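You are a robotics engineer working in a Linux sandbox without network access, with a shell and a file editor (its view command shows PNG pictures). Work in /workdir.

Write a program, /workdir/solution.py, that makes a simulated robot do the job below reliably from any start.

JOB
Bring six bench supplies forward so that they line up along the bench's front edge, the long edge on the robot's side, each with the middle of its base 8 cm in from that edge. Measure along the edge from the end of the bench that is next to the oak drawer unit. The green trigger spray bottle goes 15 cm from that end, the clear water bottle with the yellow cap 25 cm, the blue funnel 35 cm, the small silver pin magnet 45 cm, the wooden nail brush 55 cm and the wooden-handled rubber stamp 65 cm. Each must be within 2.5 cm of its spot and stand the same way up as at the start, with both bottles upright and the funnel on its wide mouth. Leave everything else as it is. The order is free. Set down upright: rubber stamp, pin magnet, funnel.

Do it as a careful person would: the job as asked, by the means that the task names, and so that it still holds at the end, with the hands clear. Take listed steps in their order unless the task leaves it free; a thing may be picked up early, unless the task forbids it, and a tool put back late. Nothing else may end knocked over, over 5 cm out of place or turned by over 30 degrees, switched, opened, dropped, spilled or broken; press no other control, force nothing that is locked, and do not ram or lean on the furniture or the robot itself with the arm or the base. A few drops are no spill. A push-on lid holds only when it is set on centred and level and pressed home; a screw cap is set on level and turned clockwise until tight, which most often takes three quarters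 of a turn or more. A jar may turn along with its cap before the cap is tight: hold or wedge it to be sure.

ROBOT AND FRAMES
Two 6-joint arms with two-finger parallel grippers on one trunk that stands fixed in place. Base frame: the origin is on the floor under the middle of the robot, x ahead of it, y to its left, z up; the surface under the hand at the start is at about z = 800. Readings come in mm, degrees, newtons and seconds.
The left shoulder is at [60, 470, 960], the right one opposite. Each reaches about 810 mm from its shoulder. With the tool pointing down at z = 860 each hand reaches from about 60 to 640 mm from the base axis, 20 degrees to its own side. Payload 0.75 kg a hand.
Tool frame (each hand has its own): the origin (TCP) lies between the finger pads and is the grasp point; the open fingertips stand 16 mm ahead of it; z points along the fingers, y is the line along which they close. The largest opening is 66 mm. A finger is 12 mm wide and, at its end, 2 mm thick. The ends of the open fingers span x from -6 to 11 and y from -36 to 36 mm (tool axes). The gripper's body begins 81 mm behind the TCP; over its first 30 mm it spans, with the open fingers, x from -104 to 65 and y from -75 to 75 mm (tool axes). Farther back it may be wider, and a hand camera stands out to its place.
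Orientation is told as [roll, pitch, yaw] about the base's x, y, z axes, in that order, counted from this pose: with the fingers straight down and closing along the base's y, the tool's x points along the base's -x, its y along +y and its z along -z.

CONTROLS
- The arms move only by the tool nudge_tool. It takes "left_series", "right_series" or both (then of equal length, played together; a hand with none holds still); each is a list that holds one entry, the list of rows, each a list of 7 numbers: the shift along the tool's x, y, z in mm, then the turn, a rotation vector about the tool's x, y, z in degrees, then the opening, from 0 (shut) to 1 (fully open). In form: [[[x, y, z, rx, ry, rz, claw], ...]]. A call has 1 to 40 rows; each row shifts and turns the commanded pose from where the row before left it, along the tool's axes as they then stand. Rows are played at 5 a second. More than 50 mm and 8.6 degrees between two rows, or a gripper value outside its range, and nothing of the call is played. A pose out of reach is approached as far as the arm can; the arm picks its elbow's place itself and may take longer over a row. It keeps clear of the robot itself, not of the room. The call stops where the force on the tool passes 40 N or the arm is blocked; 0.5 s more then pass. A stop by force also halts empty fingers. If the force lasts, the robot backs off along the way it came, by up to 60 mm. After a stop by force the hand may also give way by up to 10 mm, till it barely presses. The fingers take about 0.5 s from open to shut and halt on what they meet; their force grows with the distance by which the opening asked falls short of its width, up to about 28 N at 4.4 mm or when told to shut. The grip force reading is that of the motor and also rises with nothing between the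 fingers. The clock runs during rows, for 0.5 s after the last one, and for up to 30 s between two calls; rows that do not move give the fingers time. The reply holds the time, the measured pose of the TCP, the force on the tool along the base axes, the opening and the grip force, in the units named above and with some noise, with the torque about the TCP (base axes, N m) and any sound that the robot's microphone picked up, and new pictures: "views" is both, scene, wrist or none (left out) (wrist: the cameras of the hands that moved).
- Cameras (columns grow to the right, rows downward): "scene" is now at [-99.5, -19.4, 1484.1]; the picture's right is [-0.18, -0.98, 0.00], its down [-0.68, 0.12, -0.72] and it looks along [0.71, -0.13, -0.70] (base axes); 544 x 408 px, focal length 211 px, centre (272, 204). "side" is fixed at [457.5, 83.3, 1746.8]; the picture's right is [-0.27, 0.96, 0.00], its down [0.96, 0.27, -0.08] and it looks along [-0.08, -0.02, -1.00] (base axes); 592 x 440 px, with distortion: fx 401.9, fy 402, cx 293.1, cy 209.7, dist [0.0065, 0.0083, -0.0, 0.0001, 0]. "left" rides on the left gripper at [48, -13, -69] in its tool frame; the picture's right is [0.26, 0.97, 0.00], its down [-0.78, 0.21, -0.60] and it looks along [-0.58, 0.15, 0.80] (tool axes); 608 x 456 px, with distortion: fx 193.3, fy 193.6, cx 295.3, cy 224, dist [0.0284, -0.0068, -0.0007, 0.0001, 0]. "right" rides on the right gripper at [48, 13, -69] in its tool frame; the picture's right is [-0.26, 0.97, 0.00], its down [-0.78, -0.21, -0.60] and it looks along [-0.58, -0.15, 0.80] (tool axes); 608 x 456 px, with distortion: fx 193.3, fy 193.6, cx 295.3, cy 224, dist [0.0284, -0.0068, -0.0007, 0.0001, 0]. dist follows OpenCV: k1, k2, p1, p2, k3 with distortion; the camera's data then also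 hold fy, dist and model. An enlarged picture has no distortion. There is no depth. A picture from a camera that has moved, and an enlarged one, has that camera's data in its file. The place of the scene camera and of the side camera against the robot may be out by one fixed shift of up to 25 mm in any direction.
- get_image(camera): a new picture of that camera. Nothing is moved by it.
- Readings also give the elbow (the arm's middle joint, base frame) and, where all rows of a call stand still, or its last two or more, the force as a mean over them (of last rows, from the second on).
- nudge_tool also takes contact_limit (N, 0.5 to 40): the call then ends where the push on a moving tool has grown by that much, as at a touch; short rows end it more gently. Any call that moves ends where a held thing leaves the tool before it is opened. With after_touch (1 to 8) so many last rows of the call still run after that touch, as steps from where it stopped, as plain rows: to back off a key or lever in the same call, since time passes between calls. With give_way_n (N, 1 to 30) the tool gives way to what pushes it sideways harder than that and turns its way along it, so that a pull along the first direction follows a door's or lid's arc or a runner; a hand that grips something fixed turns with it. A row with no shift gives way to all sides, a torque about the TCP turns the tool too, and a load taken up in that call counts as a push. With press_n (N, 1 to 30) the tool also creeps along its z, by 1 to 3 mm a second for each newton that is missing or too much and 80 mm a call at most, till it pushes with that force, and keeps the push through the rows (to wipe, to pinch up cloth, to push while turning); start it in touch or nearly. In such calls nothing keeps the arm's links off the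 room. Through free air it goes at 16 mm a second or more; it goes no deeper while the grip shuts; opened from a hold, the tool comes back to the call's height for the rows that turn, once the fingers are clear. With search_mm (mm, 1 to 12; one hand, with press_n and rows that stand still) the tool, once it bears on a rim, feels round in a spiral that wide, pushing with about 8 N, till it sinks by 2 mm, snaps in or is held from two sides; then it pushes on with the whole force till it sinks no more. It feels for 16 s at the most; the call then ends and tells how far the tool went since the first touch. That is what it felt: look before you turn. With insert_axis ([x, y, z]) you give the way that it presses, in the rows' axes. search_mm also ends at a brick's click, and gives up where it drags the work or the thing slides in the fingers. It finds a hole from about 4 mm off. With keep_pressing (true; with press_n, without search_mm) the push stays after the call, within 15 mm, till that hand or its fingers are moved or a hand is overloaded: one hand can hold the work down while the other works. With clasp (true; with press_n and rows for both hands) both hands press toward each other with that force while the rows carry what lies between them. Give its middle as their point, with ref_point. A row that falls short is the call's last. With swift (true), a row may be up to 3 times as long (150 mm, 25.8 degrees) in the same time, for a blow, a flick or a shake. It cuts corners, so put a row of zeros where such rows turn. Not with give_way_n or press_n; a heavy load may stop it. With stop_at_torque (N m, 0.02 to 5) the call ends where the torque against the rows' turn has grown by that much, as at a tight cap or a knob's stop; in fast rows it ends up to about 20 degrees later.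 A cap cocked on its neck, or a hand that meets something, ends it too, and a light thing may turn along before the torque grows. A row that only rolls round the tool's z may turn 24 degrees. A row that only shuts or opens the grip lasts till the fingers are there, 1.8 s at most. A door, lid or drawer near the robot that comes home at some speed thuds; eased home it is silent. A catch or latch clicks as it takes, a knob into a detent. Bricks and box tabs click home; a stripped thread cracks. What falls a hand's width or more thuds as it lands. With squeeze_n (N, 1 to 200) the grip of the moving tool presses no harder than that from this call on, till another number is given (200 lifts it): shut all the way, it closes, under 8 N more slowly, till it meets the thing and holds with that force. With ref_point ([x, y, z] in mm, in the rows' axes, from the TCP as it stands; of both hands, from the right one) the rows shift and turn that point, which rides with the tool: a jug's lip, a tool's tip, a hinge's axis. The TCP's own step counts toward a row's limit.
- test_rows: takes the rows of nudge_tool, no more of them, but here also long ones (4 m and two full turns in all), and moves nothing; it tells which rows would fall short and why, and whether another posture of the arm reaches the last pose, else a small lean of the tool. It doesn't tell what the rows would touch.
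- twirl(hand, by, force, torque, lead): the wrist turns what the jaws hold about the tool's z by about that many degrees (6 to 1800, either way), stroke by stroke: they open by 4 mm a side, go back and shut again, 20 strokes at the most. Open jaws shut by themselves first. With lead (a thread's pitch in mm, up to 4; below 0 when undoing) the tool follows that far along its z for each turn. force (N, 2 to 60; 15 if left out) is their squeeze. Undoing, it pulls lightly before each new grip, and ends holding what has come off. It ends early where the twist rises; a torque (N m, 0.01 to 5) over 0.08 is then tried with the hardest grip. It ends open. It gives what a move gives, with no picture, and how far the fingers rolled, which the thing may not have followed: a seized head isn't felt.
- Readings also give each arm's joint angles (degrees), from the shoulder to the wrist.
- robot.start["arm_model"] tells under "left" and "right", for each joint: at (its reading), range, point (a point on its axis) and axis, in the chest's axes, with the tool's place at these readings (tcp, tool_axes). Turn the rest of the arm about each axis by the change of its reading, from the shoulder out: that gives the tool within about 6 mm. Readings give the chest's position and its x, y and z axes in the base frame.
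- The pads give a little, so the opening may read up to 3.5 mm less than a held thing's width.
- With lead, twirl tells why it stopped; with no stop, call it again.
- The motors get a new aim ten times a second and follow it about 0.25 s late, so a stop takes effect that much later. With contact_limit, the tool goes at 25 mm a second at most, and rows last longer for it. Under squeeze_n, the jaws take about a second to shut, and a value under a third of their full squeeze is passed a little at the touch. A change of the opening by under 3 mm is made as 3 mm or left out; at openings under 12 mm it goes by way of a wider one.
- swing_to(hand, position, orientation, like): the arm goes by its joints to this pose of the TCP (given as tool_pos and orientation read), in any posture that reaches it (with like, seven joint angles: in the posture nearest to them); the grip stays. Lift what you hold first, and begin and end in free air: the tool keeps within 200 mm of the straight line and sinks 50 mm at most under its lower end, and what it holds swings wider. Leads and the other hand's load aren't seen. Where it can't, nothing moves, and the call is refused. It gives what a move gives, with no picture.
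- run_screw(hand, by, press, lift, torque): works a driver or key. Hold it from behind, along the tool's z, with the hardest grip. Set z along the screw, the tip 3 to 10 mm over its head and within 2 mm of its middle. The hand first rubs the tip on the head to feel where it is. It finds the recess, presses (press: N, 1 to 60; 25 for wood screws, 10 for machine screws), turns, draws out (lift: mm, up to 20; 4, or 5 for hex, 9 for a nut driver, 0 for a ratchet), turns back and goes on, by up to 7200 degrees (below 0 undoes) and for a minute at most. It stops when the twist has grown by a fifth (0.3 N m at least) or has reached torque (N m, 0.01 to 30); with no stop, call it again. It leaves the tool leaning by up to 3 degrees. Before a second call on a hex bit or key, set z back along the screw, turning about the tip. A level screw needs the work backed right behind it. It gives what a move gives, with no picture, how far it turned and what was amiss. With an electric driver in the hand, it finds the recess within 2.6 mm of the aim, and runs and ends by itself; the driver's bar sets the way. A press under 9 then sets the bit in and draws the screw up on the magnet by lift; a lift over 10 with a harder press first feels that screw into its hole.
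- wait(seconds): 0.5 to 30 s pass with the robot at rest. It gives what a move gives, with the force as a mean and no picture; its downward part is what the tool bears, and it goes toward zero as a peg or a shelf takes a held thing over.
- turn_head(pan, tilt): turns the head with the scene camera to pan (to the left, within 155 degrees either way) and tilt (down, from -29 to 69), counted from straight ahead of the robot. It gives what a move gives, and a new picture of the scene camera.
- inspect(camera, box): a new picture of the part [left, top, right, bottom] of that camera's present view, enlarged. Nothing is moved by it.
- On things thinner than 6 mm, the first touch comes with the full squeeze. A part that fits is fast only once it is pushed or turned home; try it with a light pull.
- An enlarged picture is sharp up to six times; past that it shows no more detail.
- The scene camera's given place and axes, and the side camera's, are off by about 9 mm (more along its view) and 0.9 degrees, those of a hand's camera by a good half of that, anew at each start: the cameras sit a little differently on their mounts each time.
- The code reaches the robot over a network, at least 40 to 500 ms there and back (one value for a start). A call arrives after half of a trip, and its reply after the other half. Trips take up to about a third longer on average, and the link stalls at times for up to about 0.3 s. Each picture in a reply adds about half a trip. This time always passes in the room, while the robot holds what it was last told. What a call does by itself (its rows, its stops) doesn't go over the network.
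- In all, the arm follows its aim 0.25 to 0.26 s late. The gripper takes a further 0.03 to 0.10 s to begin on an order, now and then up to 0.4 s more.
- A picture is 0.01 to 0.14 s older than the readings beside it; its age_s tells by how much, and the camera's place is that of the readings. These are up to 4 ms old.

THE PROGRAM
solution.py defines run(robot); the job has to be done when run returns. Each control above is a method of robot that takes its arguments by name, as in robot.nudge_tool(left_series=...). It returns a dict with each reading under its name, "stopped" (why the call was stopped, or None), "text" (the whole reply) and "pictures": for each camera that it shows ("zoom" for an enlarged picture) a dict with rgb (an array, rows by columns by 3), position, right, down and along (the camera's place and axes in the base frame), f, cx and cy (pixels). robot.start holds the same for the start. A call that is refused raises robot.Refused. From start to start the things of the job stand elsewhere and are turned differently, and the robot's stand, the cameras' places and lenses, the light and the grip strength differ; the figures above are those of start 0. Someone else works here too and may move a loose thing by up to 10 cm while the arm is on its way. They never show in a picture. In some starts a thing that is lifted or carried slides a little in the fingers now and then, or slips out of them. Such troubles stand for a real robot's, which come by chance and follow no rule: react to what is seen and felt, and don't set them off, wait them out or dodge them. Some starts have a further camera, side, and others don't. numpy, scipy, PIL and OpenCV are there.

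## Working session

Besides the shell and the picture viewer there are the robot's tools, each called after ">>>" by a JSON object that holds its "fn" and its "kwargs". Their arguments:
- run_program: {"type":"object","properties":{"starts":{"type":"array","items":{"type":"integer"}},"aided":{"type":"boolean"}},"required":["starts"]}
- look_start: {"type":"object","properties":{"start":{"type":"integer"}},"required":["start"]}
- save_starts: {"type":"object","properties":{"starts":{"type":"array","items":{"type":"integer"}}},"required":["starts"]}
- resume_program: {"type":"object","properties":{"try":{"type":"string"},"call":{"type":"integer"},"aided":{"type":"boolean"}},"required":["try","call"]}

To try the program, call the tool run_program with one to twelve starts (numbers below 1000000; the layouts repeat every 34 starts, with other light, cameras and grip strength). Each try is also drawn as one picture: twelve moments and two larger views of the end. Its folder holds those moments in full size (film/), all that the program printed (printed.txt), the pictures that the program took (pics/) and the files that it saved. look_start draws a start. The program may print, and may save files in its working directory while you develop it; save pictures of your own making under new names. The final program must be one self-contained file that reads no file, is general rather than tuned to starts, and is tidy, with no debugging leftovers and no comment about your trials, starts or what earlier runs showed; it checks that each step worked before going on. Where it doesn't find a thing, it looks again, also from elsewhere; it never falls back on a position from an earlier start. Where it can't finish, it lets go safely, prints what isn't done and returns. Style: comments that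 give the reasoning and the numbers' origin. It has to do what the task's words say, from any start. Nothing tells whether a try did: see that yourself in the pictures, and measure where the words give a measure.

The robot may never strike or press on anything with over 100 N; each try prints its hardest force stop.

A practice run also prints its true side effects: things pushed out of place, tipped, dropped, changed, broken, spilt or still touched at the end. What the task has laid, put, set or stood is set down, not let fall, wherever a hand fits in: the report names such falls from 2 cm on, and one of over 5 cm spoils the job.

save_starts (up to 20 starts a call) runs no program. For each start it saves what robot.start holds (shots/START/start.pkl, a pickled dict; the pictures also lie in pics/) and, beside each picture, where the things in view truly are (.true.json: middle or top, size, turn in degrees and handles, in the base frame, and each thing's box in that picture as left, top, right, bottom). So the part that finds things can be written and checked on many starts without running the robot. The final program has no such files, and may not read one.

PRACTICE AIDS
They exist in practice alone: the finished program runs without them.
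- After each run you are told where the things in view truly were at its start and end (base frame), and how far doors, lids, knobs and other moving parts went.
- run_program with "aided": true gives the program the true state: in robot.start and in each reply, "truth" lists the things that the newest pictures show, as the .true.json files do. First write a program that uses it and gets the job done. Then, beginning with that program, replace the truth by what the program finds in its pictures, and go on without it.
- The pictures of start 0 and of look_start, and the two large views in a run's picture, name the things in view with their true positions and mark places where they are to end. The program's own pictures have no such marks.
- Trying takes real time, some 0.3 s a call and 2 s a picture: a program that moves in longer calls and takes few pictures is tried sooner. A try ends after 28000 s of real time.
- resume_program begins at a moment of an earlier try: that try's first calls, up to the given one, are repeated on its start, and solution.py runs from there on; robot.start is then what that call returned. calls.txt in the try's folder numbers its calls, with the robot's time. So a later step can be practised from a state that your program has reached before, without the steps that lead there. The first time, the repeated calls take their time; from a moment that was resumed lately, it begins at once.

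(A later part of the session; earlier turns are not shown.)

View /workdir/v/a.png

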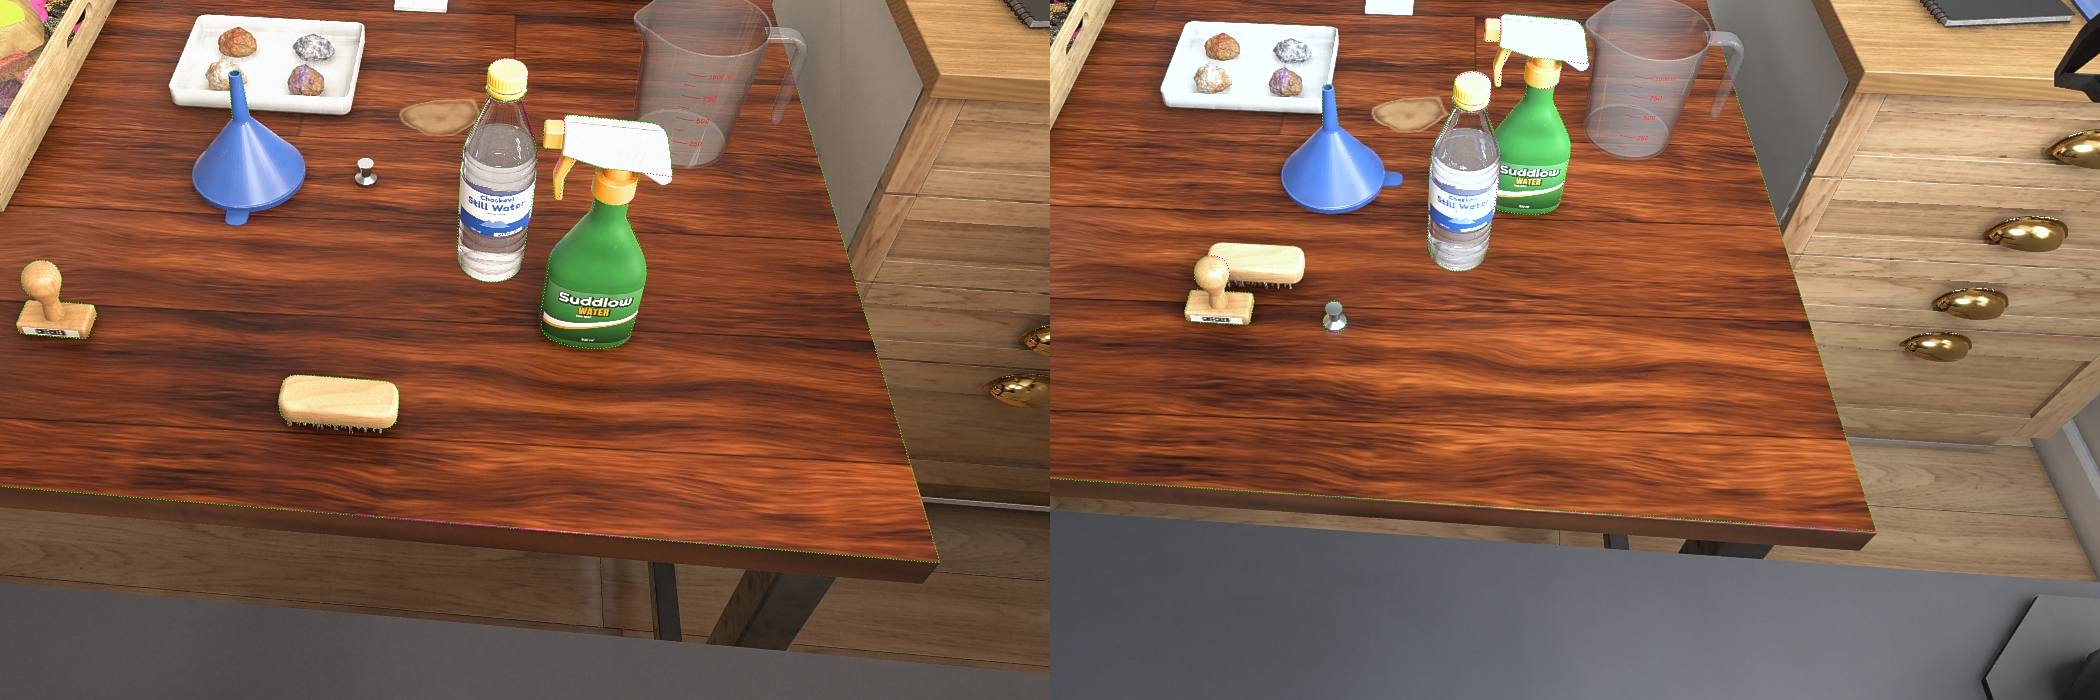

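```bash
cd /workdir && ls -la . src && cat build.py && cat src/p0.py
```

```text
.:
total 132
drwxr-xr-x  8 agent agent  4096 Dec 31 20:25 .
drwxr-xr-x 22 root  root   4096 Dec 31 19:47 ..
-rw-r--r--  1 agent agent   225 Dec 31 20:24 build.py
-rw-r--r--  1 agent agent  1143 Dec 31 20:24 dv.py
-rw-r--r--  1 agent agent  1321 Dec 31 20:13 kin.py
-rw-r--r--  1 agent agent 24977 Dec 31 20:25 lib.py
-rw-r--r--  1 agent agent   756 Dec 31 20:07 mos.py
-rw-r--r--  1 agent agent   698 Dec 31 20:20 par.json
drwxr-xr-x  2 agent agent  4096 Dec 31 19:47 pics
drwxr-xr-x 10 agent agent  4096 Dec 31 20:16 runs
drwxr-xr-x 42 agent agent  4096 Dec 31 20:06 shots
-rw-r--r--  1 agent agent  1884 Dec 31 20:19 shp.py
-rw-r--r--  1 agent agent  3582 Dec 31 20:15 solution.py
drwxr-xr-x  2 agent agent  4096 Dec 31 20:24 src
drwxr-xr-x  3 agent agent  4096 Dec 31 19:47 start0
-rw-r--r--  1 agent agent  2698 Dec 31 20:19 t1.py
-rw-r--r--  1 agent agent  4427 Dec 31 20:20 t2.py
-rw-r--r--  1 agent agent  3203 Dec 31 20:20 t3.py
-rw-r--r--  1 agent agent   949 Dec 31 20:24 t4.py
-rw-r--r--  1 agent agent   858 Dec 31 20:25 t5.py
-rw-r--r--  1 agent agent   609 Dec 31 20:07 tbl.py
drwxr-xr-x  2 agent agent  4096 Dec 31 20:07 v
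-rw-r--r--  1 agent agent   412 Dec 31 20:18 vis0.py
-rw-r--r--  1 agent agent  4875 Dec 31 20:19 vis1.py

src:
total 36
drwxr-xr-x 2 agent agent  4096 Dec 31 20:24 .
drwxr-xr-x 8 agent agent  4096 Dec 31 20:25 ..
-rw-r--r-- 1 agent agent  8158 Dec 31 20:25 p0.py
-rw-r--r-- 1 agent agent 16819 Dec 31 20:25 p1.py
import sys,glob
s=''.join(open(f).read() for f in sorted(glob.glob('src/p[0-9].py')))
open('lib.py','w').write(s)
if len(sys.argv)>1: open('solution.py','w').write(s+(open('src/dev.py').read() if sys.argv[1]=='dev' else ''))
"""Line up six bench supplies along the front edge of the bench.

The head camera maps the bench: outlines of simple solid models are fitted to enlarged
pictures.  The same fit, in a hand's own camera, tells where that hand truly is, which the
joint readings give only to some degrees.  A planner chooses the order, the hand and the lean of
each grip.  Every step is checked, and after every move the bench is mapped anew.

Units are mm, degrees and N.  Rotation vectors inside fits are in radians.
"""
import itertools

import cv2
import numpy as np
from scipy.spatial import ConvexHull, cKDTree
from scipy.spatial.transform import Rotation

TOP = 800.0                     # the bench top; the map takes it as exact
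UP = np.array([0.0, 0.0, 1.0])
EDGE_IN = 80.0                  # from the task: every base this far in from the front edge


class Trouble(Exception):
    """A step did not work; the hand has to let go, withdraw and look again."""


# ------------------------------------------------------------------ rotations

def about(axis, degrees):
    """Rotation matrices about the x, y or z axis (0, 1, 2), for an angle or an array of them."""
    a = np.radians(np.asarray(degrees, float))
    i, j = (axis + 1) % 3, (axis + 2) % 3
    R = np.zeros(a.shape + (3, 3))
    R[..., axis, axis] = 1
    R[..., i, i] = R[..., j, j] = np.cos(a)
    R[..., j, i], R[..., i, j] = np.sin(a), -np.sin(a)
    return R


def turn(vector):
    return Rotation.from_rotvec(vector).as_matrix()


def vector_of(R):
    return Rotation.from_matrix(R).as_rotvec()


def flip(R):
    return np.swapaxes(R, -1, -2)


def wrap(degrees):
    return (degrees + 180) % 360 - 180


def ramp(x, zero, one):
    return np.clip((x - zero) / (one - zero), 0, 1)


def spread(mm, degrees):
    """Covariance of a pose from the deviations of its place and of its turn, per axis."""
    return np.diag(np.r_[np.ones(3) * mm, np.radians(np.ones(3) * degrees)] ** 2) + 1e-12 * np.eye(6)


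# ------------------------------------------------------------------ the things
# Each thing is a list of (colour, points) whose convex hulls make up its solid, with the origin
# in the middle of its base.  The sizes were measured on enlarged pictures of the things.

def rings(*levels, n=24, power=2.0):
    """Level rings (z, radius[, radius along y[, middle's x]]); a higher power squares them."""
    t = np.arange(n) * 2 * np.pi / n
    k = (abs(np.cos(t)) ** power + abs(np.sin(t)) ** power) ** (-1 / power)
    points = []
    for z, rx, *more in levels:
        ry, x = (more + [0])[:2] if more else (rx, 0)
        points.append(np.c_[x + rx * k * np.cos(t), ry * k * np.sin(t), np.full(n, z)])
    return np.vstack(points)


def slab(*corners):
    """A solid that is symmetric in y, from its corners (x, half width, z)."""
    return np.array([(x, side * w, z) for x, w, z in corners for side in (-1, 1)], float)


def skin(parts, cell=8.0):
    """Points about a cell apart on the surface of a solid, for judging clearances."""
    points = []
    for _, corners in parts:
        for triangle in corners[ConvexHull(corners).simplices]:
            n = int(np.ptp(triangle, axis=0).max() / (cell / 2)) + 1
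            mix = np.array([(i, j, n - i - j) for i in range(n + 1) for j in range(n + 1 - i)]) / n
            points.append(mix @ triangle)
    points = np.vstack(points)
    return points[np.unique(np.round(points / cell), axis=0, return_index=True)[1]]


class Kind:
    """What is known of one of the six things, and how it is gripped.

    parts: the solid; the first part is the one that is searched for by its colour.
    along: its spot, from the end of the bench.   period: the turn after which it looks the same.
    height, width: of the gripped place, on its axis.   flat: gripped on faces across its y.
    opening: of the fingers on the way in and out.   squeeze: the grip force.
    """

    def __init__(self, name, along, period, height, width, flat, opening, squeeze, parts):
        self.name, self.along, self.period, self.parts = name, along, period, parts
        self.height, self.width, self.flat = height, width, flat
        self.opening, self.squeeze = opening, squeeze
        self.skin = skin(parts)


# The spots are the task's, except that the funnel (115 mm across) and the water bottle (64 mm)
# would stand only 10 mm apart there: they and their neighbours give way by up to 6 of the 25 mm
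# allowed.  The full bottles get the whole grip force, the light things a gentle one.
KINDS = [
    Kind("spray bottle", 150 - 5, 360, 208, 24, True, 56, 28, [
        ("green", np.vstack([rings((0, 38, 24), (10, 40, 26), (80, 40, 26), n=32, power=2.5),
                             rings((100, 33, 23), (137, 14, 13))])),
        ("green", rings((137, 13), (163, 13), n=16)),
        ("orange", rings((163, 16.5), (180, 16.5))),
        ("orange", rings((180, 11), (197, 11), n=16)),
        ("white", slab((-45, 11, 204), (-45, 11, 224), (-14, 13, 196), (26, 11, 221),
                       (34, 10, 208), (39, 7, 187))),
        ("orange", slab((-59, 7.5, 207), (-59, 7.5, 222), (-45, 7.5, 207), (-45, 7.5, 222))),
        ("orange", slab((-46, 7, 158), (-42, 7, 158), (-44, 7, 201), (-35, 7, 201)))]),
    Kind("water bottle", 250 - 6, 0, 207, 32, False, 62, 28, [
        ("yellow", rings((198, 15.8), (215, 15.8), (217, 14))),
        ("clear", rings((0, 28), (14, 31.5), (128, 32.5), (158, 24), (198, 11)))]),
    Kind("funnel", 350 + 6, 360, 104, 14, False, 48, 14, [
        ("blue", rings((0, 57.2), (5, 57.2), (71.5, 8.7), n=36)),
        ("blue", rings((71.5, 8.7), (125, 5.9), n=16)),
        ("blue", rings((0, 16, 10, 61.5), (2, 16, 10, 61.5), n=12))]),
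    Kind("nail brush", 550, 180, 25, 36, True, 60, 14, [
        ("wood", rings((16.3, 47.2, 18), (31.4, 47.2, 18), (34, 46, 15.7), n=48, power=6)),
        (None, rings((0, 41, 13), (16.3, 41, 13), n=16, power=6))]),
    Kind("rubber stamp", 650, 180, 60, 32, False, 60, 14, [
        ("wood", rings((37.5, 7.8), (52.6, 14.1), (61.2, 16.2), (69.4, 14.2), (75, 9.5), (78, 3))),
        ("wood", rings((15, 7.8), (37.5, 7.8), n=16)),
        ("wood", rings((5, 31, 15.5), (15, 31, 15.5), n=48, power=14)),
        (None, rings((0, 29, 14), (5, 29, 14), n=16, power=14))]),
    Kind("pin magnet", 450 + 3, 0, 23, 15, False, 44, 14, [
        ("steel", rings((0, 10.8), (4.5, 10.8), (8.5, 4.2))),
        ("steel", rings((8.5, 4.2), (20, 4.2), n=12)),
        ("steel", rings((20, 4.2), (22, 7.5), (26, 7.5)))]),
]

# The bench top, from its near corner by the drawer unit: x runs inward, y along the front edge.
BENCH = [("top", np.array([(x, y, 0.0) for x in (0, 640) for y in (0, 1000)]))]

# One finger in the tool's axes, y counted from its pad: the wedge at its end, whose straight edges
# were measured in the hand's camera, and the bulk behind it, which only hides things.
FINGER = [
    ("finger", np.array([(7.2, 0, 16), (-2.7, 0, 16), (27.4, 6.6, -55), (-27, 6.6, -55),
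                         (17, 20.9, -31.9), (-12, 20.9, -31.9)])),
    (None, np.array([(x, y, z) for y, z in ((19, -27), (33, -31), (40, -45), (32, -62), (5, -62))
                     for x in (-22, 3 - 0.45 * z)]))]


class Body:
    """A solid, a camera or a hand at a pose in the map."""

    def __init__(self, p, R, parts=(), kind=None):
        self.p, self.R, self.kind = np.array(p, float), np.array(R, float), kind
        self.parts = kind.parts if kind else parts

    def copy(self):
        return Body(self.p, self.R, self.parts, self.kind)

    def place(self, points):
        return points @ self.R.T + self.p

    def offset_from(self, other):
        return np.r_[self.p - other.p, vector_of(self.R @ other.R.T)]

    @property
    def yaw(self):
        return np.degrees(np.arctan2(self.R[1, 0] - self.R[0, 1], self.R[0, 0] + self.R[1, 1]))

    @property
    def lean(self):
        return np.degrees(np.arccos(np.clip(self.R[2, 2], -1, 1)))

    @property
    def points(self):
        return self.place(self.kind.skin)


def fingers(tool, opening):
    return [Body(tool.p + side * opening / 2 * tool.R[:, 1], tool.R * [1, side, 1], FINGER)
            for side in (1, -1)]
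```

```bash
cd /workdir && cat src/p1.py
```

```text
# ------------------------------------------------------------------ pictures

def likeness(logs, colour):
    """How much each pixel looks like a colour, 0 to 1, from the logarithms of red, green, blue.

    Ratios of the channels do not change with brightness.  The limits lie between the values of
    the thing and those of the red-brown bench, with room for the cameras' colour casts.
    """
    red, green, blue = logs
    a, b = red - green, green - blue
    if colour == "blue":
        return ramp(b, -0.1, -0.3) * ramp(a, 0.05, -0.1)
    if colour == "green":
        return ramp(a, -0.05, -0.25) * ramp(b, 0, 0.15)
    if colour == "yellow":
        return ramp(b - a, 0.15, 0.35) * ramp(a, -0.2, -0.05) * ramp(a, 0.45, 0.3) * ramp(green, 4.3, 4.7)
    if colour == "orange":
        return ramp(b - a, 0.05, 0.25) * ramp(a, 0, 0.1) * ramp(b, 0.35, 0.5)
    if colour == "wood":
        return ramp(a - b, 0.2, 0.05) * ramp(a, 0.5, 0.4) * ramp(a, -0.1, -0.03) * ramp(green, 4.4, 4.8)
    if colour == "white":
        return ramp(np.hypot(a, b), 0.25, 0.12) * ramp(green, 4.6, 5)
    if colour in ("steel", "clear"):
        return ramp(abs(a + b), 0.6, 0.3)
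    if colour == "finger":
        return ramp(green, 4.9, 4.6) * np.maximum(ramp(a, 0.45, 0.3), ramp(red, 4.3, 4.0))
    bench = ramp(a, 0.3, 0.45) * ramp(a - b, -0.2, 0.0)
    if colour == "top":     # the top is redder than the plate's front face by about 0.25 in a
        usual = np.median(a[bench > 0.9]) if bench.max() > 0.9 else 0.6
        return ramp(a, usual - 0.27, usual - 0.05)
    return bench


def camera_of(picture):
    axes = np.array([picture["right"], picture["down"], picture["along"]], float).T
    return Body(picture["position"], turn(vector_of(axes)))


class View:
    """A picture without distortion, from a camera that rides on a carrier at a mount."""

    def __init__(self, picture, carrier, mount=None):
        self.carrier, self.mount = carrier, mount or Body(np.zeros(3), np.eye(3))
        self.rgb, self.f = np.ascontiguousarray(picture["rgb"]), picture["f"]
        self.centre = np.array([picture["cx"], picture["cy"]]) - 0.5
        if picture.get("dist") is not None:
            lens = [np.array([[self.f, 0, self.centre[0]], [0, fy, self.centre[1]], [0, 0, 1]])
                    for fy in (picture["fy"], self.f)]
            self.rgb = cv2.undistort(self.rgb, lens[0], np.array(picture["dist"], float), None, lens[1])
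        self.size = np.array(self.rgb.shape[1::-1])
        self.logs = cv2.split(np.log(cv2.GaussianBlur(self.rgb.astype(np.float32), (0, 0), 0.7) + 10))
        self.maps = {}

    @property
    def camera(self):
        return Body(self.carrier.place(self.mount.p), self.carrier.R @ self.mount.R)

    def colour(self, name):
        if name not in self.maps:
            self.maps[name] = likeness(self.logs, name)
        return self.maps[name]

    def project(self, points):
        """Pixels and depths of points of the map."""
        camera = self.camera
        c = (points - camera.p) @ camera.R
        return c[..., :2] / np.maximum(c[..., 2:], 5) * self.f + self.centre, c[..., 2]

    def on_level(self, pixels, z):
        """Where the rays through pixels meet the level z."""
        camera = self.camera
        rays = np.insert((np.asarray(pixels, float) - self.centre) / self.f, 2, 1, axis=-1) @ camera.R.T
        return camera.p + rays * (z - camera.p[2]) / np.minimum(rays[..., 2:], -1e-3)

    def pick(self, image, pixels):
        """The values of an image at pixels; those outside take the border's."""
        at = np.clip(np.round(pixels).astype(int), 0, self.size - 1)
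        return image[at[..., 1], at[..., 0]]

    def inside(self, pixels, border=5):
        return ((pixels > border) & (pixels < self.size - 1 - border)).all(-1)


def stitch(tiles):
    """One picture from enlarged tiles of the same view."""
    corners = -np.array([(tile["cx"], tile["cy"]) for tile in tiles])
    origin = corners.min(0)
    at = np.round(corners - origin).astype(int)
    h, w = tiles[0]["rgb"].shape[:2]
    rgb = np.zeros((at[:, 1].max() + h, at[:, 0].max() + w, 3), np.uint8)
    for tile, (x, y) in zip(tiles, at):
        rgb[y:y + h, x:x + w] = tile["rgb"]
    return dict(tiles[0], rgb=rgb, cx=-origin[0], cy=-origin[1])


# ------------------------------------------------------------------ fitting outlines

def render(view, bodies):
    """The parts in view, far ones first, and an image of their numbers (255: none)."""
    drawn = []
    for body in bodies:
        for colour, corners in body.parts:
            points = body.place(corners)
            pixels, depth = view.project(points)
            if depth.min() > 8:
                hull = cv2.convexHull(pixels.astype(np.float32), returnPoints=False)[:, 0]
                drawn.append((depth.mean(), body, colour, points[hull], pixels[hull], depth[hull]))
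    drawn.sort(key=lambda part: -part[0])
    labels = np.full(view.size[::-1], 255, np.uint8)
    for number, part in enumerate(drawn):
        cv2.fillConvexPoly(labels, np.round(part[4] * 8).astype(np.int32), number, 8, 3)
    return drawn, labels


def outline(view, bodies, wanted=None, step=3.0):
    """Samples of the visible outlines: (body, colour, points, pixels, outward normals) per part."""
    drawn, labels = render(view, bodies)
    found = []
    for number, (_, body, colour, points, pixels, depth) in enumerate(drawn):
        if colour is None or (wanted is not None and body not in wanted):
            continue
        sides = np.roll(pixels, -1, 0) - pixels
        lengths = np.linalg.norm(sides, axis=1)
        ends = np.r_[0, np.cumsum(lengths)]
        s = np.arange(step / 2, ends[-1], step)
        i = np.searchsorted(ends, s, "right") - 1
        j, t = (i + 1) % len(pixels), (s - ends[i]) / lengths[i]
        at = pixels[i] + sides[i] * t[:, None]
        normals = np.c_[sides[i, 1], -sides[i, 0]] / lengths[i, None]
        t = (t / depth[j] / (t / depth[j] + (1 - t) / depth[i]))[:, None]     # perspective
        on = points[i] * (1 - t) + points[j] * t
        # An edge shows only where its own part lies inside, and nothing nearer or alike outside.
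        own, masks = np.zeros(256, bool), np.zeros(256, bool)
        for other, part in enumerate(drawn):
            own[other] = part[2] == colour and part[1] is body
            masks[other] = part[2] == colour or other > number
        keep = view.inside(at) & own[view.pick(labels, at - 2 * normals)]
        for out in (2, 4):
            keep &= ~masks[view.pick(labels, at + out * normals)]
        local = (on - body.p) @ body.R
        if colour == "top":             # only the front edge and the end are edges of the bench
            keep &= (local[:, 0] < 1) | (local[:, 1] < 1)
        if colour == "finger":          # the wedge's back runs into the rest of the finger
            keep &= local[:, 2] > -45
        if keep.any():
            found.append((body, colour, on[keep], at[keep], normals[keep]))
    return found


def nearest_edges(view, colour, pixels, normals, reach):
    """For each sample: how far out the colour ends in the picture, and how clearly (0 to 1)."""
    s = np.arange(-reach - 4, reach + 4.5)
    line = (pixels[:, None] + s[:, None] * normals[:, None]).astype(np.float32)
    like, rgb = (cv2.remap(image, line, None, cv2.INTER_LINEAR, borderMode=cv2.BORDER_REPLICATE)
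                 .astype(np.float32) for image in (view.colour(colour), view.rgb))
    i, row = np.arange(3, len(s) - 3), np.arange(len(pixels))
    drop = np.clip(sum(like[:, i - k] - like[:, i + k] for k in (1, 2, 3)) / 3, 0, 1)
    slope = np.linalg.norm(rgb[:, i + 1] - rgb[:, i - 1] + (rgb[:, i + 2] - rgb[:, i - 2]) / 2, axis=2)
    merit = drop * np.sqrt(slope) * (1 - 0.4 * (s[i] / (reach + 1)) ** 2)
    best = merit[:, 1:-1].argmax(1) + 1
    for _ in range(2):      # the colour picks the edge; the steepest slope places it
        here = slope[row, best]
        best += np.where(slope[row, best + 1] > here, 1, np.where(slope[row, best - 1] > here, -1, 0))
        best = np.clip(best, 1, len(i) - 2)
    low, mid, high = (slope[row, best + k] for k in (-1, 0, 1))
    fraction = np.clip((high - low) / 2 / np.maximum(2 * mid - low - high, 1e-3), -0.7, 0.7)
    return s[i][best] + fraction, np.clip(2 * drop[row, best], 0, 1) * ramp(mid, 10, 40)


def best_shift(view, samples, radius):
    """The shift in the picture that best lays outlines on their colours, and its mean merit."""
    if not samples:
        return np.zeros(2), 0.0
    steps = np.linspace(-radius, radius, 2 * int(min(radius / 1.5, 20)) + 1)
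    shifts = np.stack(np.meshgrid(steps, steps), -1).reshape(-1, 2)
    thin = 1 + sum(len(part[3]) for part in samples) // 150
    merit, count = np.zeros(len(shifts)), 0
    for _, colour, _, pixels, normals in samples:
        at, out = pixels[::thin] + shifts[:, None], normals[::thin]
        for gap in (2, 4):
            like = view.colour(colour)
            merit += (view.pick(like, at - gap * out) - view.pick(like, at + gap * out)).sum(1)
            count += len(out)
    merit *= 1 - 0.15 * (shifts ** 2).sum(1) / radius ** 2
    return shifts[merit.argmax()], merit.max() / count


def fit(views, bodies, loose, reaches=(8, 5, 3, 3), shift=None):
    """Moves the loose bodies and carriers {body: covariance} till the outlines meet the pictures.

    It is a robust Gauss-Newton fit that searches ever less far (reaches, px).  With shift, the
    first step follows that shift of the picture instead.  Returns the remaining covariances.
    """
    slots = {body: slice(6 * k, 6 * k + 6) for k, body in enumerate(loose)}
    before = [body.copy() for body in loose]
    prior = np.zeros((6 * len(loose),) * 2)
    for body, slot in slots.items():
        prior[slot, slot] = np.linalg.inv(loose[body])
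    normal = prior
    for reach in ((None,) if shift is not None else ()) + tuple(reaches):
        rows, gaps, weights = [], [], []
        for view in views:
            camera = view.camera
            wanted = None if view.carrier in slots else slots
            for body, colour, points, pixels, normals in outline(view, bodies, wanted):
                if colour == "finger" and len(bodies) > 2:      # they ride with the camera
                    continue
                gap, weight = (nearest_edges(view, colour, pixels, normals, reach) if reach
                               else (normals @ shift, np.full(len(pixels), 0.1)))
                c = (points - camera.p) @ camera.R
                g = np.c_[normals, -(normals * c[:, :2]).sum(1) / c[:, 2]] * view.f / c[:, 2:] @ camera.R.T
                row = np.zeros((len(g), len(prior)))
                for mover, sign in ((body, 1), (view.carrier, -1)):
                    if mover in slots:
                        row[:, slots[mover]] = sign * np.c_[g, np.cross(points - mover.p, g)]
                # Neighbouring samples err alike, so a long outline counts for less per sample.
                rows.append(row), gaps.append(gap), weights.append(weight * 8 / (len(g) + 20))
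        if not rows:
            break
        A, gap, weight = np.vstack(rows), np.concatenate(gaps), np.concatenate(weights)
        pull = prior @ np.concatenate([body.offset_from(old) for body, old in zip(loose, before)])
        x = np.zeros(len(prior))
        for scale in (reach, reach / 2, max(reach / 4, 1.2)) if reach else (1e3,):
            w = weight / (1 + ((gap - A @ x) / scale) ** 2) ** 2
            normal = A.T @ (A * w[:, None]) + prior
            x = np.linalg.solve(normal, A.T @ (w * gap) - pull)
        for body, slot in slots.items():
            body.p, body.R = body.p + x[slot][:3], turn(x[slot][3:]) @ body.R
    covariance = np.linalg.inv(normal)
    return {body: covariance[slot, slot] for body, slot in slots.items()}


def agreement(view, bodies, body):
    """The share of a body's visible outline that the picture bears out, and the samples' number."""
    good = [np.zeros(0)]
    for _, colour, _, pixels, normals in outline(view, bodies, [body], 2.0):
        gap, weight = nearest_edges(view, colour, pixels, normals, 4)
        good.append(ramp(weight, 0.1, 0.5) * ramp(abs(gap), 3.0, 1.2))
    good = np.concatenate(good)
    return good.sum() / (len(good) + 3), len(good)


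def filling(view, bodies, body):
    """The shares of a body's visible area that show its own colours and that show bare bench."""
    drawn, labels = render(view, bodies)
    own, bare, area = 0.0, 0.0, 1.0
    for number, (_, owner, colour, _, pixels, _) in enumerate(drawn):
        if owner is body and colour not in (None, "clear"):
            (x0, y0), (x1, y1) = np.maximum([pixels.min(0), pixels.max(0) + 1], 0).astype(int)
            box = np.s_[y0:y1, x0:x1]
            mask = labels[box] == number
            own += view.colour(colour)[box][mask].sum()
            bare += view.colour("bench")[box][mask].sum()
            area += mask.sum()
    return own / area, bare / area


# ------------------------------------------------------------------ finding the bench and the things

STANDING = spread([15, 15, 0], [0, 0, 20])      # a thing on the bench can only slide and turn
FIELD = np.array([[10, 10], [540, 900]])        # the part of the bench that the arms can reach


def find_bench(view):
    """The bench's corner next to the drawer unit, from the largest red-brown patch; or None."""
    mask = (cv2.GaussianBlur(view.colour("top"), (0, 0), 2) > 0.55).astype(np.uint8)
    _, labels, stats, _ = cv2.connectedComponentsWithStats(cv2.morphologyEx(mask, cv2.MORPH_OPEN, np.ones((7, 7))))
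    if len(stats) < 2:
        return None
    pixels = np.argwhere(labels[::2, ::2] == 1 + stats[1:, cv2.CC_STAT_AREA].argmax())[:, ::-1] * 2
    patch = view.on_level(pixels, TOP)
    corner = patch[(patch[:, 0] + patch[:, 1]).argmin()]
    ys = corner[1] + np.arange(40, 640, 30)
    xs = np.array([patch[abs(patch[:, 1] - y) < 3, 0].min(initial=1e4) for y in ys])
    yaw = np.degrees(np.median(np.arctan2(xs[:10] - xs[10:], ys[10:] - ys[:10])))
    bench = Body([corner[0], corner[1], TOP], about(2, yaw), BENCH)
    fit([view], [bench], {bench: spread([20, 20, 0], [0, 0, 3])}, (20, 12, 8))
    return bench


def in_field(bench, points):
    local = ((points - bench.p) @ bench.R)[..., :2]
    return ((local > FIELD[0]) & (local < FIELD[1])).all(-1)


def gap_between(points, others):
    return cKDTree(others).query(points)[0].min() if len(others) else np.inf


def credit(view, others, thing):
    """0 to 1: how well a thing at this pose explains the picture; a hidden part earns little."""
    share, seen = agreement(view, others + [thing], thing)
    whole = sum(len(part[3]) for part in outline(view, [thing], step=2.0))
    own, _ = filling(view, others + [thing], thing)
    return share * ramp(own, 0.1, 0.6) * ramp(seen / max(whole, 1), 0.1, 0.55)


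def colour_peaks(view, bench, kind, others, count=10):
    """Pixels where a patch like the first part of a thing lies, apart from the other things."""
    colour, corners = kind.parts[0]
    depth = view.project(bench.place(FIELD.mean(0) @ np.eye(2, 3)))[1]
    width = np.sort(np.ptp(corners, axis=0))[1:].mean() * view.f / max(depth, 200)
    like = view.colour(colour) * (render(view, others)[1] == 255)
    small = cv2.resize(like, None, fx=0.5, fy=0.5, interpolation=cv2.INTER_AREA)
    blob = cv2.GaussianBlur(small, (0, 0), width / 8) - cv2.GaussianBlur(small, (0, 0), width / 2.5)
    peaks = np.argwhere((blob == cv2.dilate(blob, np.ones((int(width / 3) | 1,) * 2))) & (blob > 0.05))
    peaks = peaks[np.argsort(-blob[tuple(peaks.T)])][:, ::-1] * 2 + 0.5
    return peaks[in_field(bench, view.on_level(peaks, TOP + corners[:, 2].mean()))][:count], width


def find_thing(view, bench, kind, others):
    """The best pose of a thing in a picture and its credit: every colour patch, at every turn."""
    peaks, width = colour_peaks(view, bench, kind, others, 25 if kind.parts[0][0] == "steel" else 8)
    middle = kind.parts[0][1].mean(0)
    guesses = []
    for peak, yaw in itertools.product(peaks, np.arange(0, max(kind.period, 1), 22.5)):
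        R = bench.R @ about(2, yaw)
        thing = Body(view.on_level(peak, TOP + middle[2]) - R @ middle, R, kind=kind)
        shift, merit = best_shift(view, outline(view, [thing]), max(width / 2.5, 6))
        guesses.append((merit, thing, shift))
    best, best_credit = None, 0.0
    for _, thing, shift in sorted(guesses, key=lambda guess: -guess[0])[:8]:
        fit([view], others + [thing], {thing: STANDING}, (6, 4, 3), shift)
        earned = credit(view, others, thing)
        if earned > best_credit and all(gap_between(thing.points, other.points) > 2 for other in others if other.kind):
            best, best_credit = thing, earned
    return best, best_credit
```

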